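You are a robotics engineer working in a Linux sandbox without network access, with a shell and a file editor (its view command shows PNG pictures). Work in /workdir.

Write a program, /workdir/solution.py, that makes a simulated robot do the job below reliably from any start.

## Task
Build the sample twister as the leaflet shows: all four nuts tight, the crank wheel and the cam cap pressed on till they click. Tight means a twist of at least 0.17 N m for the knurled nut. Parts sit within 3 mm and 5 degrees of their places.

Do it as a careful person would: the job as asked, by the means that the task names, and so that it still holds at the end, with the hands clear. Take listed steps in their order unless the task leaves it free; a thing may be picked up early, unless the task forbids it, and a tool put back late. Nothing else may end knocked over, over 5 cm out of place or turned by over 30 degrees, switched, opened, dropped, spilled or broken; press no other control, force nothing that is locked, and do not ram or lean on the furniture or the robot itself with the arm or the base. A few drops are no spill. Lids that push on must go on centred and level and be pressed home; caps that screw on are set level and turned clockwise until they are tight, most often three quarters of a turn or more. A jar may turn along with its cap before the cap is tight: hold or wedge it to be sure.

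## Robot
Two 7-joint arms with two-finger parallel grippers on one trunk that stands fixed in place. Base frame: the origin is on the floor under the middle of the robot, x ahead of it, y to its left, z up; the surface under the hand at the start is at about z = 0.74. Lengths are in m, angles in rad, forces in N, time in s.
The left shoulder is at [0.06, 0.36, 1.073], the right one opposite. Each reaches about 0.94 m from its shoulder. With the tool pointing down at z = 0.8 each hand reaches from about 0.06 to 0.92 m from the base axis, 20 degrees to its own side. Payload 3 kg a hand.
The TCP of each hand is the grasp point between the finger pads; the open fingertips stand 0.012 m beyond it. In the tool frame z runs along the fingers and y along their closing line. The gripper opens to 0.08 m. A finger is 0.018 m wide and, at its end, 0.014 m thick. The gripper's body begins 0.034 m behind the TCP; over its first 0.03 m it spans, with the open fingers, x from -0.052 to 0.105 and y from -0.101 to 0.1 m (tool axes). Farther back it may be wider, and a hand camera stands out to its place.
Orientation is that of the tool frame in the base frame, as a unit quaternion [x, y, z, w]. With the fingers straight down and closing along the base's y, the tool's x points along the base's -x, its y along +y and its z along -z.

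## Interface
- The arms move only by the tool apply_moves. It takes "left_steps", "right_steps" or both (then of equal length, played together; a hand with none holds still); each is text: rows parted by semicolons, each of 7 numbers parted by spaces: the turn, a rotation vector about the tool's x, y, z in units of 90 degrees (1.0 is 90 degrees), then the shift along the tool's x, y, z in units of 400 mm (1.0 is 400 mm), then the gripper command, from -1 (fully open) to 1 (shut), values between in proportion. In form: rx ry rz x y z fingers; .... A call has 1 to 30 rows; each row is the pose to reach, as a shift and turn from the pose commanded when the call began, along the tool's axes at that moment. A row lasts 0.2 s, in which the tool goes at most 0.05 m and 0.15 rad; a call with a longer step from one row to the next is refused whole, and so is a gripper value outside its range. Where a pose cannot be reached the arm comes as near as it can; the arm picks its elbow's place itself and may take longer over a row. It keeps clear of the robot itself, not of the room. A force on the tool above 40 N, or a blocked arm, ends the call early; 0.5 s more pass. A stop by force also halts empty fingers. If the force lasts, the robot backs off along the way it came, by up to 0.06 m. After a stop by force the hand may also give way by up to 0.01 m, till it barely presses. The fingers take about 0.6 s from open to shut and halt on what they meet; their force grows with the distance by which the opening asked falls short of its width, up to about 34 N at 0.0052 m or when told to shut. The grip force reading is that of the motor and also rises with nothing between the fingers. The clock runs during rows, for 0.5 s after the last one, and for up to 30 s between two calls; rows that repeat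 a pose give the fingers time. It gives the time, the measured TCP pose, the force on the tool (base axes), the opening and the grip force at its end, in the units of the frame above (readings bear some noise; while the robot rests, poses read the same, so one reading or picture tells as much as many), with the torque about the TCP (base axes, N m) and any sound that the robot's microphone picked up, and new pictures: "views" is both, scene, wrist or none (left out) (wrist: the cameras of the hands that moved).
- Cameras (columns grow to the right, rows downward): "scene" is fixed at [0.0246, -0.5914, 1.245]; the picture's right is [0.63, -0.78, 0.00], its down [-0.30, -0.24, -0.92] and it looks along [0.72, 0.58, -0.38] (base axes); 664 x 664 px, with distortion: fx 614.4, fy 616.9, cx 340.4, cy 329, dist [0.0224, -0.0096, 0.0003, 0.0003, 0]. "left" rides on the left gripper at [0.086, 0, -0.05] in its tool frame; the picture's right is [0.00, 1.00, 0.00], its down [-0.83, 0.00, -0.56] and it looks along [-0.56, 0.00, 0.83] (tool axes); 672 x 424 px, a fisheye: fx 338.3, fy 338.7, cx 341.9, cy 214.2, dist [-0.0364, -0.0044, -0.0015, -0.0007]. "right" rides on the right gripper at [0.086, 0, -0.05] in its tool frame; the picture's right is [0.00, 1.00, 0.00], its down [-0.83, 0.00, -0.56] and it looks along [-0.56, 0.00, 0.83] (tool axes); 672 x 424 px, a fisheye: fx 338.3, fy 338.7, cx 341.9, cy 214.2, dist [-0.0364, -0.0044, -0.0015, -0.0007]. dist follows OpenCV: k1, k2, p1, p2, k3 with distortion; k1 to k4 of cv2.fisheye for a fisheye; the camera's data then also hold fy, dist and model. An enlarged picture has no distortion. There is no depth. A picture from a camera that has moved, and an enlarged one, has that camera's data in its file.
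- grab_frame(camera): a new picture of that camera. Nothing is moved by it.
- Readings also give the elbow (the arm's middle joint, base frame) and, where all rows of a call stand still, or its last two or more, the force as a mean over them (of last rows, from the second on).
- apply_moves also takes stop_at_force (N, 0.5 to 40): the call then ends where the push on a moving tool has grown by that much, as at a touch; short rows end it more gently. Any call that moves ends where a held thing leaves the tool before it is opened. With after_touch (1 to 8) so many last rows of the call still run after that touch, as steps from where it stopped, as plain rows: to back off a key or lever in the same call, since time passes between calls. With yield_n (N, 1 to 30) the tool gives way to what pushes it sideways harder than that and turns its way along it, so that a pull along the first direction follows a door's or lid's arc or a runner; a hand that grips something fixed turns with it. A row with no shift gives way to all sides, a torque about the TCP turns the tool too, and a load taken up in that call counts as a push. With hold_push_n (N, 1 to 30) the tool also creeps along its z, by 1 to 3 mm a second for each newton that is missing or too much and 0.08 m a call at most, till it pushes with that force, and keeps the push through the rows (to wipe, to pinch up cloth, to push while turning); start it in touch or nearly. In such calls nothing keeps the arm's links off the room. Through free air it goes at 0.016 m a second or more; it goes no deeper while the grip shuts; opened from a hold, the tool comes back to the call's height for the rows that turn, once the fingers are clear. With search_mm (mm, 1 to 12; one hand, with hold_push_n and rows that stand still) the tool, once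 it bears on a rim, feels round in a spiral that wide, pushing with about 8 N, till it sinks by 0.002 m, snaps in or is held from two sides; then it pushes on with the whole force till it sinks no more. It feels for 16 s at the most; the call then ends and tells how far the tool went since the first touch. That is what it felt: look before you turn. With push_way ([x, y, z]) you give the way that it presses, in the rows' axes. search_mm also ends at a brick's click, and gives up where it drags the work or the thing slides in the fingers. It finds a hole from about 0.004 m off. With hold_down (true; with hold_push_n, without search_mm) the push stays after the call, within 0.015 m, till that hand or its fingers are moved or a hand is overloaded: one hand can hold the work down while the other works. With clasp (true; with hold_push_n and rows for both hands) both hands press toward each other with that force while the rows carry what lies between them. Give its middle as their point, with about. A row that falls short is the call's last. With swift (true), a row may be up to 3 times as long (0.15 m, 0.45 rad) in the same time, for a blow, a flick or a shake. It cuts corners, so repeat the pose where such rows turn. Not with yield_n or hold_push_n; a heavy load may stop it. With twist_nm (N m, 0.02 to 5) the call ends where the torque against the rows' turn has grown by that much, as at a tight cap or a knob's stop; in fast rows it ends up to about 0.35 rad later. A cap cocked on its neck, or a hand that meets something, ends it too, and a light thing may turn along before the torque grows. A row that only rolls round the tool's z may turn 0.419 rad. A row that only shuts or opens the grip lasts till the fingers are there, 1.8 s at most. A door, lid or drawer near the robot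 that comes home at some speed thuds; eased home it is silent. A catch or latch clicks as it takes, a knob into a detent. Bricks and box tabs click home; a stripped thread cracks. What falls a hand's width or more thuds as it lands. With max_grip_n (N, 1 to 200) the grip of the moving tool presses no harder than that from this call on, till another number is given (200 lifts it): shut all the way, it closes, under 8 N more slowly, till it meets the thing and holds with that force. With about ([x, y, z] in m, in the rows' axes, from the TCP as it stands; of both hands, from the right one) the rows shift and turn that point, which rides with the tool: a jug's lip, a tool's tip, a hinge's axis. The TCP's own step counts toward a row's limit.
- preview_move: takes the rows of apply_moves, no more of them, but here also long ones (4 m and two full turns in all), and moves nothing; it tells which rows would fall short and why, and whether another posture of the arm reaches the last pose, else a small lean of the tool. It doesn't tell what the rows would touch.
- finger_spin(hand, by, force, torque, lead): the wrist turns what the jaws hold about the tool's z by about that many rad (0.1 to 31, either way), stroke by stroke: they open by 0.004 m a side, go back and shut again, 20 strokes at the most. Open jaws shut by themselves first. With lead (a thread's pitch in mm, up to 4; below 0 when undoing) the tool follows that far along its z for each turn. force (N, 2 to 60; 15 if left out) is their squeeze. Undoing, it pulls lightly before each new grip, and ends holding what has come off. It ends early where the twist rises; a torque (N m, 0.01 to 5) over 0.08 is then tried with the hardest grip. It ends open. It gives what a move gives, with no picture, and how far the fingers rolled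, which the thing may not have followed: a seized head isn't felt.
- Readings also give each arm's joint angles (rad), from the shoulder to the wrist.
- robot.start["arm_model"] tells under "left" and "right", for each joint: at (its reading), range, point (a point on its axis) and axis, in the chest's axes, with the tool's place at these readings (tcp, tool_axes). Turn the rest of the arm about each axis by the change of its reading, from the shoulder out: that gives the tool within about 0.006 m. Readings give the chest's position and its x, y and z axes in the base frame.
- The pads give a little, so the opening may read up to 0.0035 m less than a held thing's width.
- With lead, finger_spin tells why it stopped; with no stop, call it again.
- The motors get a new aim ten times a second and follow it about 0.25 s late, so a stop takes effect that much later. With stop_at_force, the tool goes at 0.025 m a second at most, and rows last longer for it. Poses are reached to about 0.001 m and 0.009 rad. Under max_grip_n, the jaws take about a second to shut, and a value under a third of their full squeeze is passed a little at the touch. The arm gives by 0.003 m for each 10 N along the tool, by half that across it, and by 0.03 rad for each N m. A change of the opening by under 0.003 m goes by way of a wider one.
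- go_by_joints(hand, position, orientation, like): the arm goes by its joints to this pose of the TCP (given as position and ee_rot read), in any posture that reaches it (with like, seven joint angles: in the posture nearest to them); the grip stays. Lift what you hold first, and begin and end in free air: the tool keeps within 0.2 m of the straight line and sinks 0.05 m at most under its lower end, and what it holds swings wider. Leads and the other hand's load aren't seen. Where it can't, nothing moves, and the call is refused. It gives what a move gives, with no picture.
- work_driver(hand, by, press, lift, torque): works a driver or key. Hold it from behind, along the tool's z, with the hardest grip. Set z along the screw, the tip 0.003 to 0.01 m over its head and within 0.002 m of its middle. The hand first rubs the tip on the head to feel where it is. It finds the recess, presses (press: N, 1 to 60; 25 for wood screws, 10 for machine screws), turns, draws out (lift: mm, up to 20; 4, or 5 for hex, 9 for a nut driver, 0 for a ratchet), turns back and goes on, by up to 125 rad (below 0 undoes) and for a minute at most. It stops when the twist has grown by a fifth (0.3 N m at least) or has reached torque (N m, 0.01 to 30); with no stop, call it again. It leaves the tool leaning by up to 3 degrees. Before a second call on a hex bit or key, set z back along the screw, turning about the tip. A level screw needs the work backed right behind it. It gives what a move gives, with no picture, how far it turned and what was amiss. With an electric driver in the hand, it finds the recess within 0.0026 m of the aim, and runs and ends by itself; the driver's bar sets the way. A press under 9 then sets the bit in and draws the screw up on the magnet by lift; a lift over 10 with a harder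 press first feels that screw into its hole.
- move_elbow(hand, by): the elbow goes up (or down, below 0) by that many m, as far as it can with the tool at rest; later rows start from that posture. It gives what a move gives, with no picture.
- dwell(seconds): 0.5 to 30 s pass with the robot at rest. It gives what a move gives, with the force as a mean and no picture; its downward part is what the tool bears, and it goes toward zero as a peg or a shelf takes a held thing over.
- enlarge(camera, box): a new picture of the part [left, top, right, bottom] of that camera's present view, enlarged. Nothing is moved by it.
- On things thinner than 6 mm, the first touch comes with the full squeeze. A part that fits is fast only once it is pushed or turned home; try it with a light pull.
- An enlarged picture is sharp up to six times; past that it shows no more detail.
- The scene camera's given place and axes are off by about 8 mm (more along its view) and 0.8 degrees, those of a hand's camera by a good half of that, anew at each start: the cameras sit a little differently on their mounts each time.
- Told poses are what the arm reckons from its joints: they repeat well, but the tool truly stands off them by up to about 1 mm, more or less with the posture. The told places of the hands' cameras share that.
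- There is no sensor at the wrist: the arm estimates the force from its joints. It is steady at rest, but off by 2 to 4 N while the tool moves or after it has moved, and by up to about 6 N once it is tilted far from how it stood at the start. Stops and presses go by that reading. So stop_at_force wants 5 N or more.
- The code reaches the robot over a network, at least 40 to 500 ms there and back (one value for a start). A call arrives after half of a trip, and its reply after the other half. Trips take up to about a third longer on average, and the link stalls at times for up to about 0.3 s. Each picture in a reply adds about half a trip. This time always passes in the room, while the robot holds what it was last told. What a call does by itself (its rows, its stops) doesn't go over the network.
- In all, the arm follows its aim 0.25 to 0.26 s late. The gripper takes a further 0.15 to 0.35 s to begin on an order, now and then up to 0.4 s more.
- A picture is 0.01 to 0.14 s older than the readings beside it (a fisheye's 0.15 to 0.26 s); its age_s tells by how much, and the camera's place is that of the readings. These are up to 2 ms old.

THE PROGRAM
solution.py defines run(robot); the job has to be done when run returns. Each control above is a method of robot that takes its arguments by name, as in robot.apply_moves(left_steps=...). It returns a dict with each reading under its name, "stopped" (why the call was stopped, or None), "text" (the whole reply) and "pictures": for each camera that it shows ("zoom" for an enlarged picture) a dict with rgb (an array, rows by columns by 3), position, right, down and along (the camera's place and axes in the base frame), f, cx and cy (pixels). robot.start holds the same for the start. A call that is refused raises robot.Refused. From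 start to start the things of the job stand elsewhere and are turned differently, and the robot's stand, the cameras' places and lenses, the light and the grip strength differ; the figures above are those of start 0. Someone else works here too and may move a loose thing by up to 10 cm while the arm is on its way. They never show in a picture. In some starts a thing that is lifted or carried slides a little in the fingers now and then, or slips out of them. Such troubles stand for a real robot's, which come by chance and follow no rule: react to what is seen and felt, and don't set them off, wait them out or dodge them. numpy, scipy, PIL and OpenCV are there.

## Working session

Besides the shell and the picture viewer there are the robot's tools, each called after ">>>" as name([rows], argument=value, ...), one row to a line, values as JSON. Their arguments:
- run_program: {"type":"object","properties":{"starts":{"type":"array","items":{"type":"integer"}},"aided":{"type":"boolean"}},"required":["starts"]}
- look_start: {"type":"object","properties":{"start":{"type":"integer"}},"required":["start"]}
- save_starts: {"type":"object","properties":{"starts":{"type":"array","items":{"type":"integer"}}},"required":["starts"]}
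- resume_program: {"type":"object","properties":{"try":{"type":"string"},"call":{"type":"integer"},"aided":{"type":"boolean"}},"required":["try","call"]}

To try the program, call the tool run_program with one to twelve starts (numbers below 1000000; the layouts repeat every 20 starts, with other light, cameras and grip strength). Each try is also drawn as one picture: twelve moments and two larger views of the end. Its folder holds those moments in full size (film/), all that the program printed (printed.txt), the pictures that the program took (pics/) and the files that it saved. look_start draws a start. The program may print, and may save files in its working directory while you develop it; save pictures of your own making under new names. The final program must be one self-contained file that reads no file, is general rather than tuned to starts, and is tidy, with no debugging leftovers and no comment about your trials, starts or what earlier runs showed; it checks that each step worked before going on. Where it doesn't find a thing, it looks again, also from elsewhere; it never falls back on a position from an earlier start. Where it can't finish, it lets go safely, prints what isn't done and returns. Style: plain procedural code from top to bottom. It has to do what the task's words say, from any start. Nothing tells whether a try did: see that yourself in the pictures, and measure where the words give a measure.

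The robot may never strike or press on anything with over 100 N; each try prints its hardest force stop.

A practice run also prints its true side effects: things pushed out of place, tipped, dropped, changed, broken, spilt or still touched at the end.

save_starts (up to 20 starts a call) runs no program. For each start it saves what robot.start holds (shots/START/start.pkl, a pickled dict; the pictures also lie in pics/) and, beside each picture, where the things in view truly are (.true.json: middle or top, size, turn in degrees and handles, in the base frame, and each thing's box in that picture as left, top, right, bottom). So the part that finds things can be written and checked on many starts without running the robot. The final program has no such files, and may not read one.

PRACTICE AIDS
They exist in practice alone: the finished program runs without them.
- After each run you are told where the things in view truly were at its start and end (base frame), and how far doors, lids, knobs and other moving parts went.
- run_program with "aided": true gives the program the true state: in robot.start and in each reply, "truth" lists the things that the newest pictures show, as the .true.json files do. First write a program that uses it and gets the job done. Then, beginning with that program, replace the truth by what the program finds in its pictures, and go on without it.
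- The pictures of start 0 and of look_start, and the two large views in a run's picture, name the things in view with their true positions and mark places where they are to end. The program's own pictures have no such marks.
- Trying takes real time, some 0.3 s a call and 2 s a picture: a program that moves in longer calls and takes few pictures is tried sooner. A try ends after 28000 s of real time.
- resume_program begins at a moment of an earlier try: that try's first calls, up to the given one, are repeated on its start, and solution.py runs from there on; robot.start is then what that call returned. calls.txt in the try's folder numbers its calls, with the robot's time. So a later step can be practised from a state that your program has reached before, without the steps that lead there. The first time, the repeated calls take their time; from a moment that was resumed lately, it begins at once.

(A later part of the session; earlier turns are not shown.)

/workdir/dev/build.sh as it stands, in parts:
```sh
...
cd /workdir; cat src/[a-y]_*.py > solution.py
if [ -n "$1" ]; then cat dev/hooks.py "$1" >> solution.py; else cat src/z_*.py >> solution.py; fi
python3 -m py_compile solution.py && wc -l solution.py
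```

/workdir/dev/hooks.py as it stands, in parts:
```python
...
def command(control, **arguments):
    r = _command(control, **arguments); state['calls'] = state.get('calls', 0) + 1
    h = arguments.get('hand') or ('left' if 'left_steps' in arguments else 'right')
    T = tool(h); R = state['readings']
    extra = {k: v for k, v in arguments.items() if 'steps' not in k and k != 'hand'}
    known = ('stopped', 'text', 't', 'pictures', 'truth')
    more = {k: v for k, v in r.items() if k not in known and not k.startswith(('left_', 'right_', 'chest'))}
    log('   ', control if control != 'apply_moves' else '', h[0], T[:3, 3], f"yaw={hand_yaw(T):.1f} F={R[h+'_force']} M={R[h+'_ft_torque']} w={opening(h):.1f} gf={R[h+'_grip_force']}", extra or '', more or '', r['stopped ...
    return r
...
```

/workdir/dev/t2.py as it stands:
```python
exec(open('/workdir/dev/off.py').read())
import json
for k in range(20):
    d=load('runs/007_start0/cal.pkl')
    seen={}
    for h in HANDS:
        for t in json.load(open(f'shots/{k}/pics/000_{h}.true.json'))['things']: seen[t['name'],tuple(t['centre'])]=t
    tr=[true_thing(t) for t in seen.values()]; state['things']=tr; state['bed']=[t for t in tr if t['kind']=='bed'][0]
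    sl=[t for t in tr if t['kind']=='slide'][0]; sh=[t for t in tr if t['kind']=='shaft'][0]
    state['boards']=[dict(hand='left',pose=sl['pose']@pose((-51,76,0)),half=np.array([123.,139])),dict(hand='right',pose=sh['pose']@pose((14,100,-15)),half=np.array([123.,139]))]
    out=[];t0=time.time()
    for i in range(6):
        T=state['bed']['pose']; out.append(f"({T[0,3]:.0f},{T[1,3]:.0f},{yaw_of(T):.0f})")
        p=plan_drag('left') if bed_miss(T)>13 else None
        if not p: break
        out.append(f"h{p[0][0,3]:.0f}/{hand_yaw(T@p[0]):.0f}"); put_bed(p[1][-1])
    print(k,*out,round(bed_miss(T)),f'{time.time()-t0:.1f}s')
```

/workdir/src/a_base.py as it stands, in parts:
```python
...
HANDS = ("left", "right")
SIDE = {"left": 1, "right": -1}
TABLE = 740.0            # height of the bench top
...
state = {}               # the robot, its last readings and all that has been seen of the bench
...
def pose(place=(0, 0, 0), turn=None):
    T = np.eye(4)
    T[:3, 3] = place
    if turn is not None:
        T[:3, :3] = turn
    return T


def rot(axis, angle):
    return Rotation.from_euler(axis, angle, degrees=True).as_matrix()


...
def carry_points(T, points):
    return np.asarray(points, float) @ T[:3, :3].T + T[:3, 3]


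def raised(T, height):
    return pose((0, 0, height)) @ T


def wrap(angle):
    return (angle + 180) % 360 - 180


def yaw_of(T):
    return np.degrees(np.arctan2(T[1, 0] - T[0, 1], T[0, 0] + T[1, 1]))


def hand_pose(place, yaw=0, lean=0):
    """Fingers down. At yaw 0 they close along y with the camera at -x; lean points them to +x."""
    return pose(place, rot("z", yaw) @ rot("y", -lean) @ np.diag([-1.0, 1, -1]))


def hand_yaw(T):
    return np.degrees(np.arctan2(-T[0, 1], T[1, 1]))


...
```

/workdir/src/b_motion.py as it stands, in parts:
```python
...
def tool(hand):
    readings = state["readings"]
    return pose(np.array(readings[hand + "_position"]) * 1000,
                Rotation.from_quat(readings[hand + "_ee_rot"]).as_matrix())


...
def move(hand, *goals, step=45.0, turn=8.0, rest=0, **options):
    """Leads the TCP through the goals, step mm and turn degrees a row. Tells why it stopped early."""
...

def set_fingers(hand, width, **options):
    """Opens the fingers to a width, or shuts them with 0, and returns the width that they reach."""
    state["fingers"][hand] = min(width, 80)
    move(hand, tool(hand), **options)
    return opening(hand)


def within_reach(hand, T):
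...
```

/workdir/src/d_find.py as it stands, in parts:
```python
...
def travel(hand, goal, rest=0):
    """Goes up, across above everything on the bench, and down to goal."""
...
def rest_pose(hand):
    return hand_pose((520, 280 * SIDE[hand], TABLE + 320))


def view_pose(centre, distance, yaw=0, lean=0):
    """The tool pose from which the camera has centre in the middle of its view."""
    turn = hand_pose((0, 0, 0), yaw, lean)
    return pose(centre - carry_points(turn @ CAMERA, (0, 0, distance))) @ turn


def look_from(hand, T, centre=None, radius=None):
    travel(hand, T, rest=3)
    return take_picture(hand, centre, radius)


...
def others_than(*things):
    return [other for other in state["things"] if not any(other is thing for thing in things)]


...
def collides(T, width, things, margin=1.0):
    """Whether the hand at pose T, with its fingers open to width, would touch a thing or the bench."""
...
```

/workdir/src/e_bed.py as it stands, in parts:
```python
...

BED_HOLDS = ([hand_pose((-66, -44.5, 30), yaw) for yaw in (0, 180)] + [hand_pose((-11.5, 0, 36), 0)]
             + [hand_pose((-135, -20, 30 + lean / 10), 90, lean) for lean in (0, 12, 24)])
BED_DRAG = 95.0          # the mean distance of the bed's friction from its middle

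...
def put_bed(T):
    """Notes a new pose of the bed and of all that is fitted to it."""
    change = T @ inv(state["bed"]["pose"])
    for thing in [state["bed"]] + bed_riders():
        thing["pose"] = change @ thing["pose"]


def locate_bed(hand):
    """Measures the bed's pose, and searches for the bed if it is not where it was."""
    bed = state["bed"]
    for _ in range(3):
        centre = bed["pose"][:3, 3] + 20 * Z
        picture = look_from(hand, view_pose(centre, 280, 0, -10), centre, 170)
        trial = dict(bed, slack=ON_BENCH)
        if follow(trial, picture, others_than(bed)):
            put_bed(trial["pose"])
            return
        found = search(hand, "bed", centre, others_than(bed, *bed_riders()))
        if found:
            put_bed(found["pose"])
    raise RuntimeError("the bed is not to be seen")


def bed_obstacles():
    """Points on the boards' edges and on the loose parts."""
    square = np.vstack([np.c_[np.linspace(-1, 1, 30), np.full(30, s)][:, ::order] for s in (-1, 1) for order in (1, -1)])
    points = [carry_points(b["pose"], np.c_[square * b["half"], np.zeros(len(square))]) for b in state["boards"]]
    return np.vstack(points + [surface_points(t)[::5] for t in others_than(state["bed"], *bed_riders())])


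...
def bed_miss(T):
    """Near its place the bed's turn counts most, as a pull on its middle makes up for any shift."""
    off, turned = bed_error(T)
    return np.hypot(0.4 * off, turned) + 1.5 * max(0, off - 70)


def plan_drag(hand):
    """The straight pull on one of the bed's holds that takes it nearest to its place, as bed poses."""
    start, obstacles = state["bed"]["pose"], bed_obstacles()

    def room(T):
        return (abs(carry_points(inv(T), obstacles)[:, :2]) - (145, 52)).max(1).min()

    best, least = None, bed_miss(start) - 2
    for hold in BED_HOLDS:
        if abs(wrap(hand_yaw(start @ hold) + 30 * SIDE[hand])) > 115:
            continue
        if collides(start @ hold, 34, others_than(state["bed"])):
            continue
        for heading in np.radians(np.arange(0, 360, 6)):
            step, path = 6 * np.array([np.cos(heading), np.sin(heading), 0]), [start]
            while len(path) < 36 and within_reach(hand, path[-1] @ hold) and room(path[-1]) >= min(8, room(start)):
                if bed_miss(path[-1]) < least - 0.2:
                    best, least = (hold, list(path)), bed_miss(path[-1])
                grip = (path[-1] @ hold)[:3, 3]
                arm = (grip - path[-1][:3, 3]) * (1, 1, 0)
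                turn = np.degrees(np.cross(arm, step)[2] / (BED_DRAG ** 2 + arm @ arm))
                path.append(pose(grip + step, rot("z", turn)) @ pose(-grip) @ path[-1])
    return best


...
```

>>> run_program(starts=[0,1,6])

```text
start 0: the program ran to its end; ended at 263 s after 136 calls; force stops 8, the hardest at 40 N; side effects: none; picture: runs/008_start0/film.png
truly, at the start (base frame, m): twister bed middle [0.826, 0.053, 0.788], turned -104.0 degrees; bearing block middle [0.721, -0.187, 0.771], turned -90.0 degrees; bearing cover middle [0.828, -0.187, 0.76], turned -90.0 degrees; bearing block middle [0.721, -0.242, 0.771], turned -90.0 degrees; bearing cover middle [0.828, -0.242, 0.76], turned -90.0 degrees; twister shaft middle [0.631, -0.262, 0.764], turned 0.0 degrees; tailstock slide middle [0.656, 0.31, 0.781], turned -90.0 degrees; tailstock spring middle [0.647, 0.435, 0.759], turned 180.0 degrees; brass jaw middle [0.746, 0.31, 0.757], turned -90.0 degrees; cam lever middle [0.781, 0.425, 0.756], turned -90.0 degrees; knurled nut middle [0.846, -0.307, 0.757], turned -90.0 degrees; knurled nut middle [0.794, -0.307, 0.757], turned -90.0 degrees; knurled nut middle [0.846, -0.367, 0.757], turned -90.0 degrees; knurled nut middle [0.731, -0.307, 0.757], turned -90.0 degrees; red crank wheel middle [0.749, -0.385, 0.778], turned 180.0 degrees; black cam cap middle [0.821, 0.31, 0.757], turned -90.0 degrees
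truly, at the end (base frame, m): twister bed middle [0.697, 0.053, 0.788], turned -75.0 degrees; bearing block middle [0.721, -0.187, 0.771], turned -90.0 degrees; bearing cover middle [0.828, -0.187, 0.76], turned -90.0 degrees; bearing block middle [0.721, -0.242, 0.771], turned -90.0 degrees; bearing cover middle [0.828, -0.242, 0.76], turned -90.0 degrees; twister shaft middle [0.631, -0.262, 0.764], turned 0.0 degrees; tailstock slide middle [0.656, 0.31, 0.781], turned -90.0 degrees; tailstock spring middle [0.647, 0.435, 0.759], turned 180.0 degrees; brass jaw middle [0.746, 0.31, 0.757], turned -90.0 degrees; cam lever middle [0.781, 0.425, 0.756], turned -90.0 degrees; knurled nut middle [0.846, -0.307, 0.757], turned -90.0 degrees; knurled nut middle [0.794, -0.307, 0.757], turned -90.0 degrees; knurled nut middle [0.846, -0.367, 0.757], turned -90.0 degrees; knurled nut middle [0.731, -0.307, 0.757], turned -90.0 degrees; red crank wheel middle [0.749, -0.385, 0.778], turned 180.0 degrees; black cam cap middle [0.821, 0.31, 0.757], turned -90.0 degrees
16 bed(697.8,53.8,740.0,-74.7|0.63)

start 1: the program ran to its end; ended at 257 s after 127 calls; force stops 9, the hardest at 40 N; side effects: none; picture: runs/008_start1/film.png
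truly, at the start (base frame, m): twister bed middle [0.879, 0.026, 0.788], turned -69.0 degrees; bearing block middle [0.721, -0.185, 0.771], turned -90.0 degrees; bearing cover middle [0.828, -0.185, 0.76], turned -90.0 degrees; bearing block middle [0.721, -0.24, 0.771], turned -90.0 degrees; bearing cover middle [0.828, -0.24, 0.76], turned -90.0 degrees; twister shaft middle [0.631, -0.26, 0.764], turned 0.0 degrees; tailstock slide middle [0.656, 0.303, 0.781], turned -96.0 degrees; tailstock spring middle [0.659, 0.428, 0.759], turned 174.0 degrees; brass jaw middle [0.745, 0.294, 0.757], turned -96.0 degrees; cam lever middle [0.791, 0.405, 0.756], turned -96.0 degrees; knurled nut middle [0.846, -0.305, 0.757], turned -90.0 degrees; knurled nut middle [0.794, -0.305, 0.757], turned -90.0 degrees; knurled nut middle [0.846, -0.365, 0.757], turned -90.0 degrees; knurled nut middle [0.731, -0.305, 0.757], turned -90.0 degrees; red crank wheel middle [0.749, -0.383, 0.778], turned 180.0 degrees; black cam cap middle [0.82, 0.286, 0.757], turned -96.0 degrees
truly, at the end (base frame, m): twister bed middle [0.73, 0.063, 0.788], turned -56.0 degrees; bearing block middle [0.721, -0.185, 0.771], turned -90.0 degrees; bearing cover middle [0.828, -0.185, 0.76], turned -90.0 degrees; bearing block middle [0.721, -0.24, 0.771], turned -90.0 degrees; bearing cover middle [0.828, -0.24, 0.76], turned -90.0 degrees; twister shaft middle [0.631, -0.26, 0.764], turned 0.0 degrees; tailstock slide middle [0.656, 0.303, 0.781], turned -96.0 degrees; tailstock spring middle [0.659, 0.428, 0.759], turned 174.0 degrees; brass jaw middle [0.745, 0.294, 0.757], turned -96.0 degrees; cam lever middle [0.791, 0.405, 0.756], turned -96.0 degrees; knurled nut middle [0.846, -0.305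, 0.757], turned -90.0 degrees; knurled nut middle [0.794, -0.305, 0.757], turned -90.0 degrees; knurled nut middle [0.846, -0.365, 0.757], turned -90.0 degrees; knurled nut middle [0.731, -0.305, 0.757], turned -90.0 degrees; red crank wheel middle [0.749, -0.383, 0.778], turned 180.0 degrees; black cam cap middle [0.82, 0.286, 0.757], turned -96.0 degrees
Traceback (most recent call last):
  File "solution.py", line 994, in run
    draw_bed_near('left')
    ~~~~~~~~~~~~~^^^^^^^^
  File "solution.py", line 946, in draw_bed_near
    raise RuntimeError("the bed could not be drawn within reach")
RuntimeError: the bed could not be drawn within reach

start 6: the program ran to its end; ended at 269 s after 137 calls; force stops 4, the hardest at 40 N; side effects: none; picture: runs/008_start6/film.png
truly, at the start (base frame, m): twister bed middle [0.866, 0.038, 0.788], turned -96.0 degrees; bearing block middle [0.73, -0.177, 0.771], turned -96.0 degrees; bearing cover middle [0.837, -0.188, 0.76], turned -96.0 degrees; bearing block middle [0.724, -0.232, 0.771], turned -96.0 degrees; bearing cover middle [0.831, -0.243, 0.76], turned -96.0 degrees; twister shaft middle [0.633, -0.242, 0.764], turned -6.0 degrees; tailstock slide middle [0.652, 0.285, 0.781], turned -90.0 degrees; tailstock spring middle [0.643, 0.41, 0.759], turned 180.0 degrees; brass jaw middle [0.742, 0.285, 0.757], turned -90.0 degrees; cam lever middle [0.777, 0.399, 0.756], turned -90.0 degrees; knurled nut middle [0.842, -0.31, 0.757], turned -96.0 degrees; knurled nut middle [0.79, -0.304, 0.757], turned -96.0 degrees; knurled nut middle [0.836, -0.369, 0.757], turned -96.0 degrees; knurled nut middle [0.728, -0.298, 0.757], turned -96.0 degrees; red crank wheel middle [0.738, -0.377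, 0.778], turned 174.0 degrees; black cam cap middle [0.817, 0.284, 0.757], turned -90.0 degrees
truly, at the end (base frame, m): twister bed middle [0.69, 0.046, 0.788], turned -77.0 degrees; bearing block middle [0.73, -0.177, 0.771], turned -96.0 degrees; bearing cover middle [0.837, -0.188, 0.76], turned -96.0 degrees; bearing block middle [0.724, -0.232, 0.771], turned -96.0 degrees; bearing cover middle [0.831, -0.243, 0.76], turned -96.0 degrees; twister shaft middle [0.633, -0.242, 0.764], turned -6.0 degrees; tailstock slide middle [0.652, 0.285, 0.781], turned -90.0 degrees; tailstock spring middle [0.643, 0.41, 0.759], turned 180.0 degrees; brass jaw middle [0.742, 0.285, 0.757], turned -90.0 degrees; cam lever middle [0.777, 0.4, 0.756], turned -90.0 degrees; knurled nut middle [0.842, -0.31, 0.757], turned -96.0 degrees; knurled nut middle [0.79, -0.304, 0.757], turned -96.0 degrees; knurled nut middle [0.836, -0.369, 0.757], turned -96.0 degrees; knurled nut middle [0.728, -0.298, 0.757], turned -96.0 degrees; red crank wheel middle [0.738, -0.377, 0.778], turned 174.0 degrees; black cam cap middle [0.817, 0.285, 0.757], turned -90.0 degrees
16 bed(690.0,45.7,740.0,-78.3|0.62)
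```

```bash
cd /workdir && grep -v picture runs/008_start0/log.txt | sed -n '9,200p' | cut -c1-260 | grep -v 'F=\[-\?[0-2]\.[0-9]*, -\?[0-2]\.[0-9]*, -\?[0-3]\.[0-9]*\].*gf=0\.[0-9] *$' | head -70
```

```text
[15 t=28]      r [ 693.6 -341.9  932.6] yaw=60.3 F=[-0.1, -0.2, 2.0] M=[-0.14, 0.03, 0.0] w=79.9 gf=0.0  {"right joints allow a turn about the tool's z of": [3.665, -3.142]} 
[16 t=28] True [ 3.87  4.49 -9.88 -0.2  -0.65  0.13]
[16 t=28] slide(654.7,309.3,749.2,-89.7|0.71) lever(805.3,426.0,749.0,-89.6|0.73) jaw(745.5,309.8,748.8,90.0|0.75) cap(820.9,310.1,749.0,0.0|0.82) spring(645.2,435.0,758.6,91.0|0.55) block(721.2,-241.5,749.2,89.6|0.81) block(721.7,-186.2,749.1,89.5|0.84) cover
[17 t=38]      l [753.8  40.3 950.7] yaw=0.2 F=[0.6, 0.3, 0.2] M=[-0.3, 0.03, 0.0] w=79.9 gf=0.1  {"left joints allow a turn about the tool's z of": [4.189, -1.745]} 
[18 t=38] bed(824.6,53.5,740.9,-103.7|0.63)
[19 t=44]      l [758.3  42.8 950.4] yaw=0.1 F=[0.0, -0.5, 0.4] M=[0.24, -0.01, -0.11] w=79.9 gf=0.0  {'left hand out of reach, approached as far as the arm can': 'row 1 (row 1: the arm is stretched; short by 0.03 m and 0.0 rad)', "left joints allow a turn abo
[21 t=47]      l [758.3  43.  950.5] yaw=0.1 F=[-0.1, -0.5, 0.3] M=[0.08, -0.16, -0.12] w=33.6 gf=0.0  {"left joints allow a turn about the tool's z of": [4.189, -1.571]} 
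[22 t=51]      l [797.4 127.6 796.5] yaw=-103.9 F=[-0.6, -0.1, 0.3] M=[-0.04, -0.12, -0.07] w=33.6 gf=0.0  {"left joints allow a turn about the tool's z of": [2.443, -3.84]} 
[23 t=53]      l [796.9 127.9 771.4] yaw=-103.8 F=[-0.7, -0.3, 0.6] M=[0.01, -0.19, -0.11] w=33.6 gf=0.2 {'stop_at_force': 8} {"left joints allow a turn about the tool's z of": [2.443, -3.84]} 
[24 t=54]      l [797.8 127.9 771.6] yaw=-103.8 F=[2.8, -1.0, 0.1] M=[-0.12, -0.15, 0.01] w=7.9 gf=34.0  {"left joints allow a turn about the tool's z of": [2.443, -3.84]} 
[25 t=60]      l [655.5 112.5 776.8] yaw=-67.0 F=[23.3, -4.6, 0.7] M=[0.26, -0.27, -0.16] w=7.9 gf=33.6  {"left joints allow a turn about the tool's z of": [3.491, -3.316]} 
[26 t=62]      l [655.3 112.5 776.8] yaw=-67.0 F=[0.8, -2.4, 0.2] M=[0.39, 0.07, -0.16] w=33.8 gf=0.0  {"left joints allow a turn about the tool's z of": [3.491, -3.316]} 
[27 t=63]      l [647.3 112.6 802.6] yaw=-67.2 F=[0.2, -0.5, 0.2] M=[0.02, -0.09, -0.29] w=33.8 gf=0.0  {"left joints allow a turn about the tool's z of": [3.491, -3.316]} 
[28 t=67]      l [684.3  68.  951.1] yaw=-0.0 F=[0.6, 0.0, 0.4] M=[0.13, 0.05, -0.11] w=33.8 gf=0.1  {"left joints allow a turn about the tool's z of": [4.363, -1.745]} 
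[30 t=71]      l [684.3  68.  951.1] yaw=-0.0 F=[0.9, 0.0, 0.3] M=[-0.01, 0.14, -0.11] w=45.8 gf=0.1  {"left joints allow a turn about the tool's z of": [4.363, -1.745]} 
[31 t=74]      l [718.5  74.8 802.1] yaw=-66.7 F=[0.5, -0.1, 0.2] M=[0.06, 0.09, -0.18] w=45.8 gf=0.1  {"left joints allow a turn about the tool's z of": [3.316, -3.142]} 
[32 t=76]      l [718.2  74.9 776.2] yaw=-66.7 F=[1.1, 0.3, 1.3] M=[-0.09, 0.09, 0.05] w=45.8 gf=0.1 {'stop_at_force': 8} {"left joints allow a turn about the tool's z of": [3.316, -3.142]} 
[33 t=78]      l [719.   75.3 776.4] yaw=-67.0 F=[4.0, 0.9, 1.4] M=[-0.19, 0.02, -0.05] w=29.3 gf=33.9  {"left joints allow a turn about the tool's z of": [3.316, -3.142]} 
[34 t=80]      l [690.2  67.5 776.4] yaw=-62.9 F=[13.9, 8.7, -0.9] M=[0.07, -0.15, 0.23] w=29.5 gf=34.0  {"left joints allow a turn about the tool's z of": [3.491, -3.142]} 
[35 t=82]      l [690.3  67.7 776.5] yaw=-62.7 F=[0.8, -0.5, -0.8] M=[0.15, -0.11, -0.02] w=46.3 gf=0.0  {"left joints allow a turn about the tool's z of": [3.491, -3.142]} 
[36 t=83]      l [684.1  60.7 805.7] yaw=-64.2 F=[0.3, -0.1, -0.4] M=[0.13, -0.09, -0.14] w=46.3 gf=0.0  {"left joints allow a turn about the tool's z of": [3.491, -3.142]} 
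[37 t=86]      l [657.9  56.6 952.3] yaw=-0.2 F=[-0.1, -1.2, 0.5] M=[0.14, -0.03, -0.16] w=46.3 gf=0.2  {"left joints allow a turn about the tool's z of": [4.538, -1.745]} 
[39 t=92]      l [657.9  56.6 952.2] yaw=-0.2 F=[-0.1, -1.2, 0.6] M=[0.12, 0.01, -0.29] w=34.3 gf=0.0  {"left joints allow a turn about the tool's z of": [4.538, -1.745]} 
[40 t=94]      l [611.1 164.9 796.5] yaw=29.5 F=[0.4, -1.1, 1.6] M=[0.23, 0.08, -0.32] w=34.3 gf=0.1  {"left joints allow a turn about the tool's z of": [5.236, -1.92]} 
[41 t=96]      l [612.2 164.4 770.2] yaw=29.5 F=[0.6, 0.1, 1.3] M=[0.1, 0.2, 0.14] w=34.3 gf=0.1 {'stop_at_force': 8} {"left joints allow a turn about the tool's z of": [5.236, -1.92]} 
[42 t=98]      l [612.5 163.9 770.4] yaw=29.2 F=[2.6, -2.2, 1.2] M=[-0.12, 0.46, 0.01] w=7.9 gf=34.1  {"left joints allow a turn about the tool's z of": [5.236, -1.92]} 
[43 t=100]      l [630.6 173.  768.9] yaw=24.6 F=[0.6, 0.1, 0.1] M=[0.0, -0.15, 0.49] w=8.4 gf=33.3  {"left joints allow a turn about the tool's z of": [5.061, -1.92], 'stops so far': '1, the hardest at 40 N', 'stopped in row 6 (left hand)': 'the force on the 
[44 t=101]      l [630.7 173.1 769. ] yaw=23.7 F=[0.8, 0.1, -0.2] M=[0.02, -0.02, -0.07] w=34.3 gf=0.1  {"left joints allow a turn about the tool's z of": [5.061, -1.92], 'stops so far': '1, the hardest at 40 N'} 
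[45 t=102]      l [630.4 173.2 797.8] yaw=23.7 F=[0.6, 0.7, -0.1] M=[-0.16, 0.17, 0.06] w=34.3 gf=0.0  {"left joints allow a turn about the tool's z of": [5.061, -1.92], 'stops so far': '1, the hardest at 40 N'} 
[46 t=105]      l [666.7  58.2 951.3] yaw=-0.1 F=[-0.9, 0.1, 0.0] M=[0.07, -0.08, -0.19] w=34.3 gf=0.0  {"left joints allow a turn about the tool's z of": [4.363, -1.745], 'stops so far': '1, the hardest at 40 N'} 
[48 t=107]      l [666.7  58.2 951.3] yaw=-0.1 F=[-0.9, 0.3, 0.1] M=[-0.03, 0.0, -0.14] w=34.3 gf=0.1  {"left joints allow a turn about the tool's z of": [4.363, -1.745], 'stops so far': '1, the hardest at 40 N'} 
[49 t=109]      l [628.6 173.1 795.8] yaw=25.1 F=[-0.5, 0.3, -0.4] M=[-0.11, -0.06, 0.03] w=34.3 gf=0.0  {"left joints allow a turn about the tool's z of": [5.061, -1.92], 'stops so far': '1, the hardest at 40 N'} 
[50 t=111]      l [627.8 172.7 771.1] yaw=25.1 F=[0.5, -0.8, 0.6] M=[0.31, -0.02, -0.2] w=34.3 gf=0.1 {'stop_at_force': 8} {"left joints allow a turn about the tool's z of": [5.061, -1.92], 'stops so far': '1, the hardest at 40 N'} 
[51 t=112]      l [628.  172.2 771.3] yaw=25.7 F=[1.8, -2.6, 0.2] M=[0.03, 0.13, 0.29] w=7.9 gf=33.4  {"left joints allow a turn about the tool's z of": [5.061, -1.92], 'stops so far': '1, the hardest at 40 N'} 
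[52 t=114]      l [642.5 178.4 768.8] yaw=21.6 F=[-0.5, -0.9, -0.3] M=[-0.08, -0.27, 0.33] w=8.4 gf=33.9  {"left joints allow a turn about the tool's z of": [4.887, -1.92], 'stops so far': '2, the hardest at 40 N', 'stopped in row 5 (left hand)': 'the force on
[53 t=115]      l [642.5 178.4 768.9] yaw=20.5 F=[-0.5, 0.4, -0.1] M=[-0.09, 0.17, -0.03] w=33.6 gf=0.1  {"left joints allow a turn about the tool's z of": [4.887, -1.92], 'stops so far': '2, the hardest at 40 N'} 
[54 t=116]      l [642.  178.2 798.2] yaw=20.5 F=[0.7, -0.4, 0.8] M=[0.03, -0.19, -0.03] w=33.6 gf=0.0  {"left joints allow a turn about the tool's z of": [4.887, -1.92], 'stops so far': '2, the hardest at 40 N'} 
[55 t=119]      l [671.5  60.1 951.5] yaw=-0.0 F=[0.0, 0.4, -1.5] M=[-0.13, -0.03, -0.05] w=33.6 gf=0.1  {"left joints allow a turn about the tool's z of": [4.363, -1.745], 'stops so far': '2, the hardest at 40 N'} 
[57 t=121]      l [671.4  60.  951.5] yaw=-0.0 F=[-0.2, 0.3, -1.5] M=[-0.01, -0.16, 0.0] w=33.6 gf=0.0  {"left joints allow a turn about the tool's z of": [4.363, -1.745], 'stops so far': '2, the hardest at 40 N'} 
[58 t=123]      l [637.1 176.8 796.7] yaw=22.8 F=[-0.7, 0.1, 0.9] M=[0.03, -0.07, -0.02] w=33.6 gf=0.0  {"left joints allow a turn about the tool's z of": [4.887, -1.92], 'stops so far': '2, the hardest at 40 N'} 
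[59 t=125]      l [636.8 176.8 770.8] yaw=22.8 F=[-0.4, -0.1, 0.0] M=[-0.04, -0.14, 0.03] w=33.6 gf=0.0 {'stop_at_force': 8} {"left joints allow a turn about the tool's z of": [5.061, -1.92], 'stops so far': '2, the hardest at 40 N'} 
[60 t=127]      l [637.3 176.5 771.2] yaw=23.5 F=[0.5, -1.7, 0.2] M=[-0.22, 0.07, 0.16] w=7.9 gf=33.7  {"left joints allow a turn about the tool's z of": [5.061, -1.92], 'stops so far': '2, the hardest at 40 N'} 
[61 t=129]      l [671.6 188.2 768.8] yaw=13.6 F=[1.7, -0.1, -0.4] M=[0.02, -0.16, 0.5] w=9.1 gf=34.0  {"left joints allow a turn about the tool's z of": [4.712, -2.094], 'stops so far': '3, the hardest at 40 N', 'stopped in row 8 (left hand)': 'the force on t
[62 t=131]      l [670.5 187.4 768.8] yaw=12.4 F=[0.1, -0.9, -0.5] M=[-0.06, 0.09, -0.32] w=34.3 gf=0.0  {"left joints allow a turn about the tool's z of": [4.712, -2.094], 'stops so far': '3, the hardest at 40 N'} 
[63 t=132]      l [670.5 188.6 798.3] yaw=12.5 F=[0.8, -0.3, 0.4] M=[0.04, -0.05, 0.0] w=34.3 gf=0.1  {"left joints allow a turn about the tool's z of": [4.712, -2.094], 'stops so far': '3, the hardest at 40 N'} 
[64 t=134]      l [683.3  60.5 951.5] yaw=-0.4 F=[0.2, 0.4, 0.6] M=[-0.18, -0.01, -0.24] w=34.3 gf=0.1  {"left joints allow a turn about the tool's z of": [4.363, -1.745], 'stops so far': '3, the hardest at 40 N'} 
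[66 t=139]      l [683.3  60.6 951.5] yaw=-0.4 F=[0.4, 0.4, 0.4] M=[-0.07, 0.11, -0.16] w=46.3 gf=0.1  {"left joints allow a turn about the tool's z of": [4.363, -1.745], 'stops so far': '3, the hardest at 40 N'} 
[67 t=143]      l [715.5  73.1 802.2] yaw=-72.0 F=[0.2, 0.2, 0.0] M=[-0.02, -0.07, 0.06] w=46.3 gf=0.1  {"left joints allow a turn about the tool's z of": [3.316, -3.316], 'stops so far': '3, the hardest at 40 N'} 
[68 t=144]      l [715.3  73.1 775.9] yaw=-72.0 F=[-0.6, 0.3, -0.6] M=[-0.03, 0.16, -0.2] w=46.3 gf=0.1 {'stop_at_force': 8} {"left joints allow a turn about the tool's z of": [3.316, -3.316], 'stops so far': '3, the hardest at 40 N'} 
[69 t=146]      l [716.4  73.1 775.8] yaw=-72.0 F=[4.1, 0.8, -0.4] M=[-0.19, 0.05, -0.17] w=29.3 gf=33.9  {"left joints allow a turn about the tool's z of": [3.316, -3.316], 'stops so far': '3, the hardest at 40 N'} 
[70 t=148]      l [689.5  62.8 775.9] yaw=-68.9 F=[15.6, 10.4, 1.2] M=[-0.11, 0.39, -0.28] w=29.3 gf=33.8  {"left joints allow a turn about the tool's z of": [3.316, -3.142], 'stops so far': '3, the hardest at 40 N'} 
[71 t=150]      l [689.5  62.9 775.8] yaw=-68.9 F=[0.6, -0.5, 1.4] M=[0.19, 0.12, -0.17] w=46.3 gf=0.0  {"left joints allow a turn about the tool's z of": [3.316, -3.142], 'stops so far': '3, the hardest at 40 N'} 
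[72 t=151]      l [682.   55.3 806. ] yaw=-69.4 F=[-0.2, 0.4, -0.1] M=[-0.04, -0.02, -0.12] w=46.3 gf=0.1  {"left joints allow a turn about the tool's z of": [3.316, -3.142], 'stops so far': '3, the hardest at 40 N'} 
[73 t=155]      l [656.1  51.4 952.6] yaw=0.2 F=[0.4, 0.2, -0.4] M=[0.04, 0.0, 0.04] w=46.3 gf=0.0  {"left joints allow a turn about the tool's z of": [4.538, -1.745], 'stops so far': '3, the hardest at 40 N'} 
[75 t=158]      l [656.2  51.4 952.6] yaw=0.2 F=[0.1, 0.5, -0.6] M=[-0.1, -0.09, 0.02] w=34.3 gf=0.0  {"left joints allow a turn about the tool's z of": [4.538, -1.745], 'stops so far': '3, the hardest at 40 N'} 
[76 t=160]      l [623.9 169.7 794.7] yaw=21.4 F=[0.0, -0.2, 0.6] M=[0.15, -0.02, -0.02] w=34.3 gf=0.0  {"left joints allow a turn about the tool's z of": [5.061, -1.92], 'stops so far': '3, the hardest at 40 N'} 
[77 t=162]      l [624.7 170.5 770.9] yaw=21.3 F=[0.8, 1.2, 1.0] M=[-0.31, -0.12, -0.05] w=34.3 gf=0.1 {'stop_at_force': 8} {"left joints allow a turn about the tool's z of": [5.061, -1.92], 'stops so far': '3, the hardest at 40 N'} 
[78 t=163]      l [624.8 170.2 771. ] yaw=21.2 F=[1.9, -0.7, 1.3] M=[0.01, -0.2, 0.06] w=7.9 gf=33.9  {"left joints allow a turn about the tool's z of": [5.061, -1.92], 'stops so far': '3, the hardest at 40 N'} 
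[79 t=165]      l [646.9 178.5 768.7] yaw=16.2 F=[-0.1, -1.4, 0.4] M=[-0.19, 0.14, 0.37] w=8.2 gf=34.0  {"left joints allow a turn about the tool's z of": [4.887, -2.094], 'stops so far': '4, the hardest at 40 N', 'stopped in row 7 (left hand)': 'the force on 
[80 t=166]      l [647.  178.5 768.8] yaw=15.2 F=[-0.1, -0.1, 0.3] M=[-0.16, 0.02, -0.2] w=34.3 gf=0.2  {"left joints allow a turn about the tool's z of": [4.887, -2.094], 'stops so far': '4, the hardest at 40 N'} 
[81 t=168]      l [647.  178.7 798.7] yaw=15.2 F=[0.1, 0.1, -0.4] M=[0.06, -0.08, -0.05] w=34.3 gf=0.1  {"left joints allow a turn about the tool's z of": [4.887, -2.094], 'stops so far': '4, the hardest at 40 N'} 
[82 t=170]      l [665.3  53.9 950.8] yaw=-0.1 F=[-0.3, 0.0, -0.1] M=[0.14, -0.21, -0.26] w=34.3 gf=0.0  {"left joints allow a turn about the tool's z of": [4.538, -1.745], 'stops so far': '4, the hardest at 40 N'} 
[84 t=172]      l [665.3  53.9 950.8] yaw=-0.1 F=[-0.4, 0.2, -0.2] M=[0.06, -0.22, -0.19] w=34.3 gf=0.1  {"left joints allow a turn about the tool's z of": [4.538, -1.745], 'stops so far': '4, the hardest at 40 N'} 
[85 t=174]      l [643.5 178.1 797. ] yaw=16.7 F=[1.2, -0.6, -1.0] M=[0.17, 0.1, -0.06] w=34.3 gf=0.1  {"left joints allow a turn about the tool's z of": [4.887, -2.094], 'stops so far': '4, the hardest at 40 N'} 
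[86 t=176]      l [643.4 178.3 771.7] yaw=16.7 F=[0.8, -0.2, 0.6] M=[-0.05, -0.01, 0.03] w=34.3 gf=0.2 {'stop_at_force': 8} {"left joints allow a turn about the tool's z of": [4.887, -2.094], 'stops so far': '4, the hardest at 40 N'} 
[87 t=178]      l [643.8 177.7 771.7] yaw=17.3 F=[1.2, -2.2, 0.2] M=[-0.05, -0.04, 0.17] w=7.9 gf=33.8  {"left joints allow a turn about the tool's z of": [4.887, -2.094], 'stops so far': '4, the hardest at 40 N'} 
[88 t=179]      l [645.6 178.3 771.2] yaw=16.8 F=[-0.6, -2.2, 0.7] M=[0.14, 0.0, 0.56] w=7.9 gf=34.3  {"left joints allow a turn about the tool's z of": [4.887, -2.094], 'stops so far': '5, the hardest at 40 N', 'stopped in row 3 (left hand)': 'the force on th
[89 t=181]      l [645.6 178.3 771.2] yaw=15.7 F=[0.6, -1.1, 0.2] M=[0.17, -0.11, 0.02] w=34.1 gf=0.1  {"left joints allow a turn about the tool's z of": [4.887, -2.094], 'stops so far': '5, the hardest at 40 N'} 
[90 t=182]      l [645.5 178.5 799.9] yaw=15.7 F=[-0.8, -0.2, -0.9] M=[0.06, -0.01, -0.19] w=34.1 gf=0.1  {"left joints allow a turn about the tool's z of": [4.887, -2.094], 'stops so far': '5, the hardest at 40 N'} 
[91 t=184]      l [664.6  54.  951.9] yaw=-0.1 F=[-0.8, 0.1, -0.8] M=[0.12, -0.04, 0.05] w=34.1 gf=0.1  {"left joints allow a turn about the tool's z of": [4.538, -1.745], 'stops so far': '5, the hardest at 40 N'} 
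```

```bash
cd /workdir && python3 - <<'E'
s=open('src/e_bed.py').read()
old=s[s.index('BED_HOLDS ='):s.index('BED_DRAG')]
new='''# Where the hands can hold the bed: by the front rail, the abutment, the end rail or a stud.
BED_HOLDS = ([("left", hand_pose((-66, -44.5, 30), yaw), 30) for yaw in (0, 180)]
             + [("left", hand_pose((-11.5, 0, 36), 0), 46)]
             + [("left", hand_pose((-135, -20, 30 + lean / 10), 90, lean), 30) for lean in (0, 12, 24)]
             + [("right", hand_pose((125, -30, 68), 90), 30)])
'''
s=s.replace(old,new)
old=s[s.index('def plan_drag'):]
new='''def plan_drag():
    """The straight pull on one of the bed's holds that takes it nearest to its place, as bed poses."""
    start, obstacles = state["bed"]["pose"], bed_obstacles()

    def room(T):
        return (abs(carry_points(inv(T), obstacles)[:, :2]) - (145, 52)).max(1).min()

    best, least = None, bed_miss(start) - 2
    for hand, hold, width in BED_HOLDS:
        if abs(wrap(hand_yaw(start @ hold) + 30 * SIDE[hand])) > 115:
            continue
        if collides(start @ hold, width, others_than(state["bed"])):
            continue
        for heading in np.radians(np.arange(90, 271, 6)):
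            step, path = 6 * np.array([np.cos(heading), np.sin(heading), 0]), [start]
            while len(path) < 36 and within_reach(hand, path[-1] @ hold) and room(path[-1]) >= min(8, room(start)):
                if bed_miss(path[-1]) < least - 0.2:
                    best, least = (hand, hold, width, list(path)), bed_miss(path[-1])
                grip = (path[-1] @ hold)[:3, 3]
                arm = (grip - path[-1][:3, 3]) * (1, 1, 0)
                turn = np.degrees(np.cross(arm, step)[2] / (BED_DRAG ** 2 + arm @ arm))
                path.append(pose(grip + step, rot("z", turn)) @ pose(-grip) @ path[-1])
    return best


def draw_bed_near():
    """Slides the bed, which is too heavy to lift, to where both hands can work on it."""
    hand = "left"
    for _ in range(8):
        locate_bed(hand)
        plan = plan_drag() if bed_miss(state["bed"]["pose"]) > 13 else None
        if plan is None:
            break
        hand, hold, width, path = plan
        take_turn(hand)
        set_fingers(hand, width)
        travel(hand, raised(path[0] @ hold, 35))
        if not move(hand, path[0] @ hold, step=5, stop_at_force=8) and set_fingers(hand, 0) > 2:
            if not move(hand, *[T @ hold for T in path[1:]]):
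                ease_off(hand, path[-1] @ hold)
            moved = tool(hand) @ inv(hold)
            put_bed(pose((*moved[:2, 3], TABLE), rot("z", yaw_of(moved))))
        set_fingers(hand, width)
        move(hand, raised(tool(hand), 35))
    if bed_miss(state["bed"]["pose"]) > 28:
        raise RuntimeError("the bed could not be drawn within reach")


'''
s=s.replace(old,new)
s=s.replace('''        centre = bed["pose"][:3, 3] + 20 * Z
        picture = look_from(hand, view_pose(centre, 280, 0, -10), centre, 170)''','''        centre = bed["pose"][:3, 3] + 20 * Z
        picture = look_from(hand, view_pose(np.minimum(centre, (790, 900, 900)), 280, 0, -10), centre, 170)''')
open('src/e_bed.py','w').write(s)

s=open('src/b_motion.py').read()
s=s.replace('''def set_fingers''','''def ease_off(hand, aim):
    """Takes the strain off an arm that has been held back from its aim."""
    move(hand, tool(hand) @ inv(aim) @ tool(hand))


def set_fingers''')
open('src/b_motion.py','w').write(s)

s=open('src/d_find.py').read()
s=s.replace('''def view_pose''','''def take_turn(hand):
    """Sends the other hand out of the way."""
    other = HANDS[hand == "left"]
    if norm(tool(other)[:3, 3] - rest_pose(other)[:3, 3]) > 20:
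        travel(other, rest_pose(other))


def view_pose''',1)
s=s.replace('''def look_from(hand, T, centre=None, radius=None):
''','''def look_from(hand, T, centre=None, radius=None):
    take_turn(hand)
''')
s=s.replace('''    return hand_pose((520, 280 * SIDE[hand], TABLE + 320))''','''    return hand_pose((560, 330 * SIDE[hand], TABLE + 320))''')
open('src/d_find.py','w').write(s)

s=open('dev/hooks.py').read()
s=s.replace("""not k.startswith(('left_', 'right_', 'chest'))}""","""not k.startswith(('left_', 'right_', 'chest', 'left joints', 'right joints', 'stops so', 'stopped in'))}""")
s=s.replace("r['stopped'] or '')","(r['stopped'] or '')[:70])")
open('dev/hooks.py','w').write(s)
s=open('dev/t2.py').read()
s=s.replace("plan_drag('left')","plan_drag()").replace('''f"h{p[0][0,3]:.0f}/{hand_yaw(T@p[0]):.0f}"); put_bed(p[1][-1])''','''f"h{p[1][0,3]:.0f}/{hand_yaw(T@p[1]):.0f}"); put_bed(p[3][-1])''')
open('dev/t2.py','w').write(s)
E
python3 dev/t2.py
```

```text
0 (826,53,-104) h-66/-104 (721,68,-68) h125/22 (689,36,-92) 4 1.1s
1 (879,26,-69) h-135/21 (737,75,-29) h-66/-29 (688,96,-40) h-12/-40 (684,55,-37) h125/53 (637,25,-78) 22 3.3s
2 (844,57,-91) h-66/-91 (727,49,-53) h125/37 (682,30,-89) 1 1.0s
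3 (844,41,-102) h125/-12 (732,-11,-136) h-66/-136 (659,32,-102) 15 1.3s
4 (844,67,-94) h-66/-94 (730,72,-59) h125/31 (688,36,-91) 4 1.0s
5 (827,38,-101) h-66/-101 (719,41,-63) h125/27 (684,31,-91) 2 0.9s
6 (866,38,-96) h-135/-6 (773,55,-43) h-66/-43 (696,64,-42) h125/48 (669,19,-73) h125/17 (655,36,-84) 12 1.6s
7 (863,33,-95) h-135/-5 (769,51,-42) h-66/-42 (704,63,-43) h125/47 (701,3,-64) h125/26 (670,31,-88) 5 1.7s
8 (851,35,-103) h125/-13 (736,-6,-141) h-135/-51 (688,47,-94) 6 0.7s
9 (830,39,-89) h-66/-89 (719,55,-60) h125/30 (680,34,-90) 0 0.9s
10 (850,29,-77) h-66/-77 (721,66,-58) h125/32 (690,17,-86) 7 0.8s
11 (833,66,-102) h-66/-102 (720,69,-63) h125/27 (684,47,-91) 2 0.9s
12 (818,41,-79) h-66/-79 (721,54,-57) h125/33 (681,34,-89) 1 0.8s
13 (841,31,-95) h-66/-95 (724,48,-62) h125/28 (691,20,-88) 7 0.7s
14 (837,61,-81) h-66/-81 (725,76,-56) h125/34 (682,41,-91) 1 0.8s
15 (846,22,-61) h-66/-61 (712,73,-56) h125/34 (678,22,-86) 6 0.9s
16 (857,26,-102) h125/-12 (734,-4,-145) h-135/-55 (679,49,-94) 5 0.6s
17 (818,69,-101) h-66/-101 (725,72,-67) h125/23 (690,39,-93) 5 0.9s
18 (816,41,-104) h-66/-104 (719,66,-73) h125/17 (690,37,-93) 5 0.8s
19 (812,67,-100) h-66/-100 (718,70,-66) h125/24 (686,40,-91) 3 1.0s
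```

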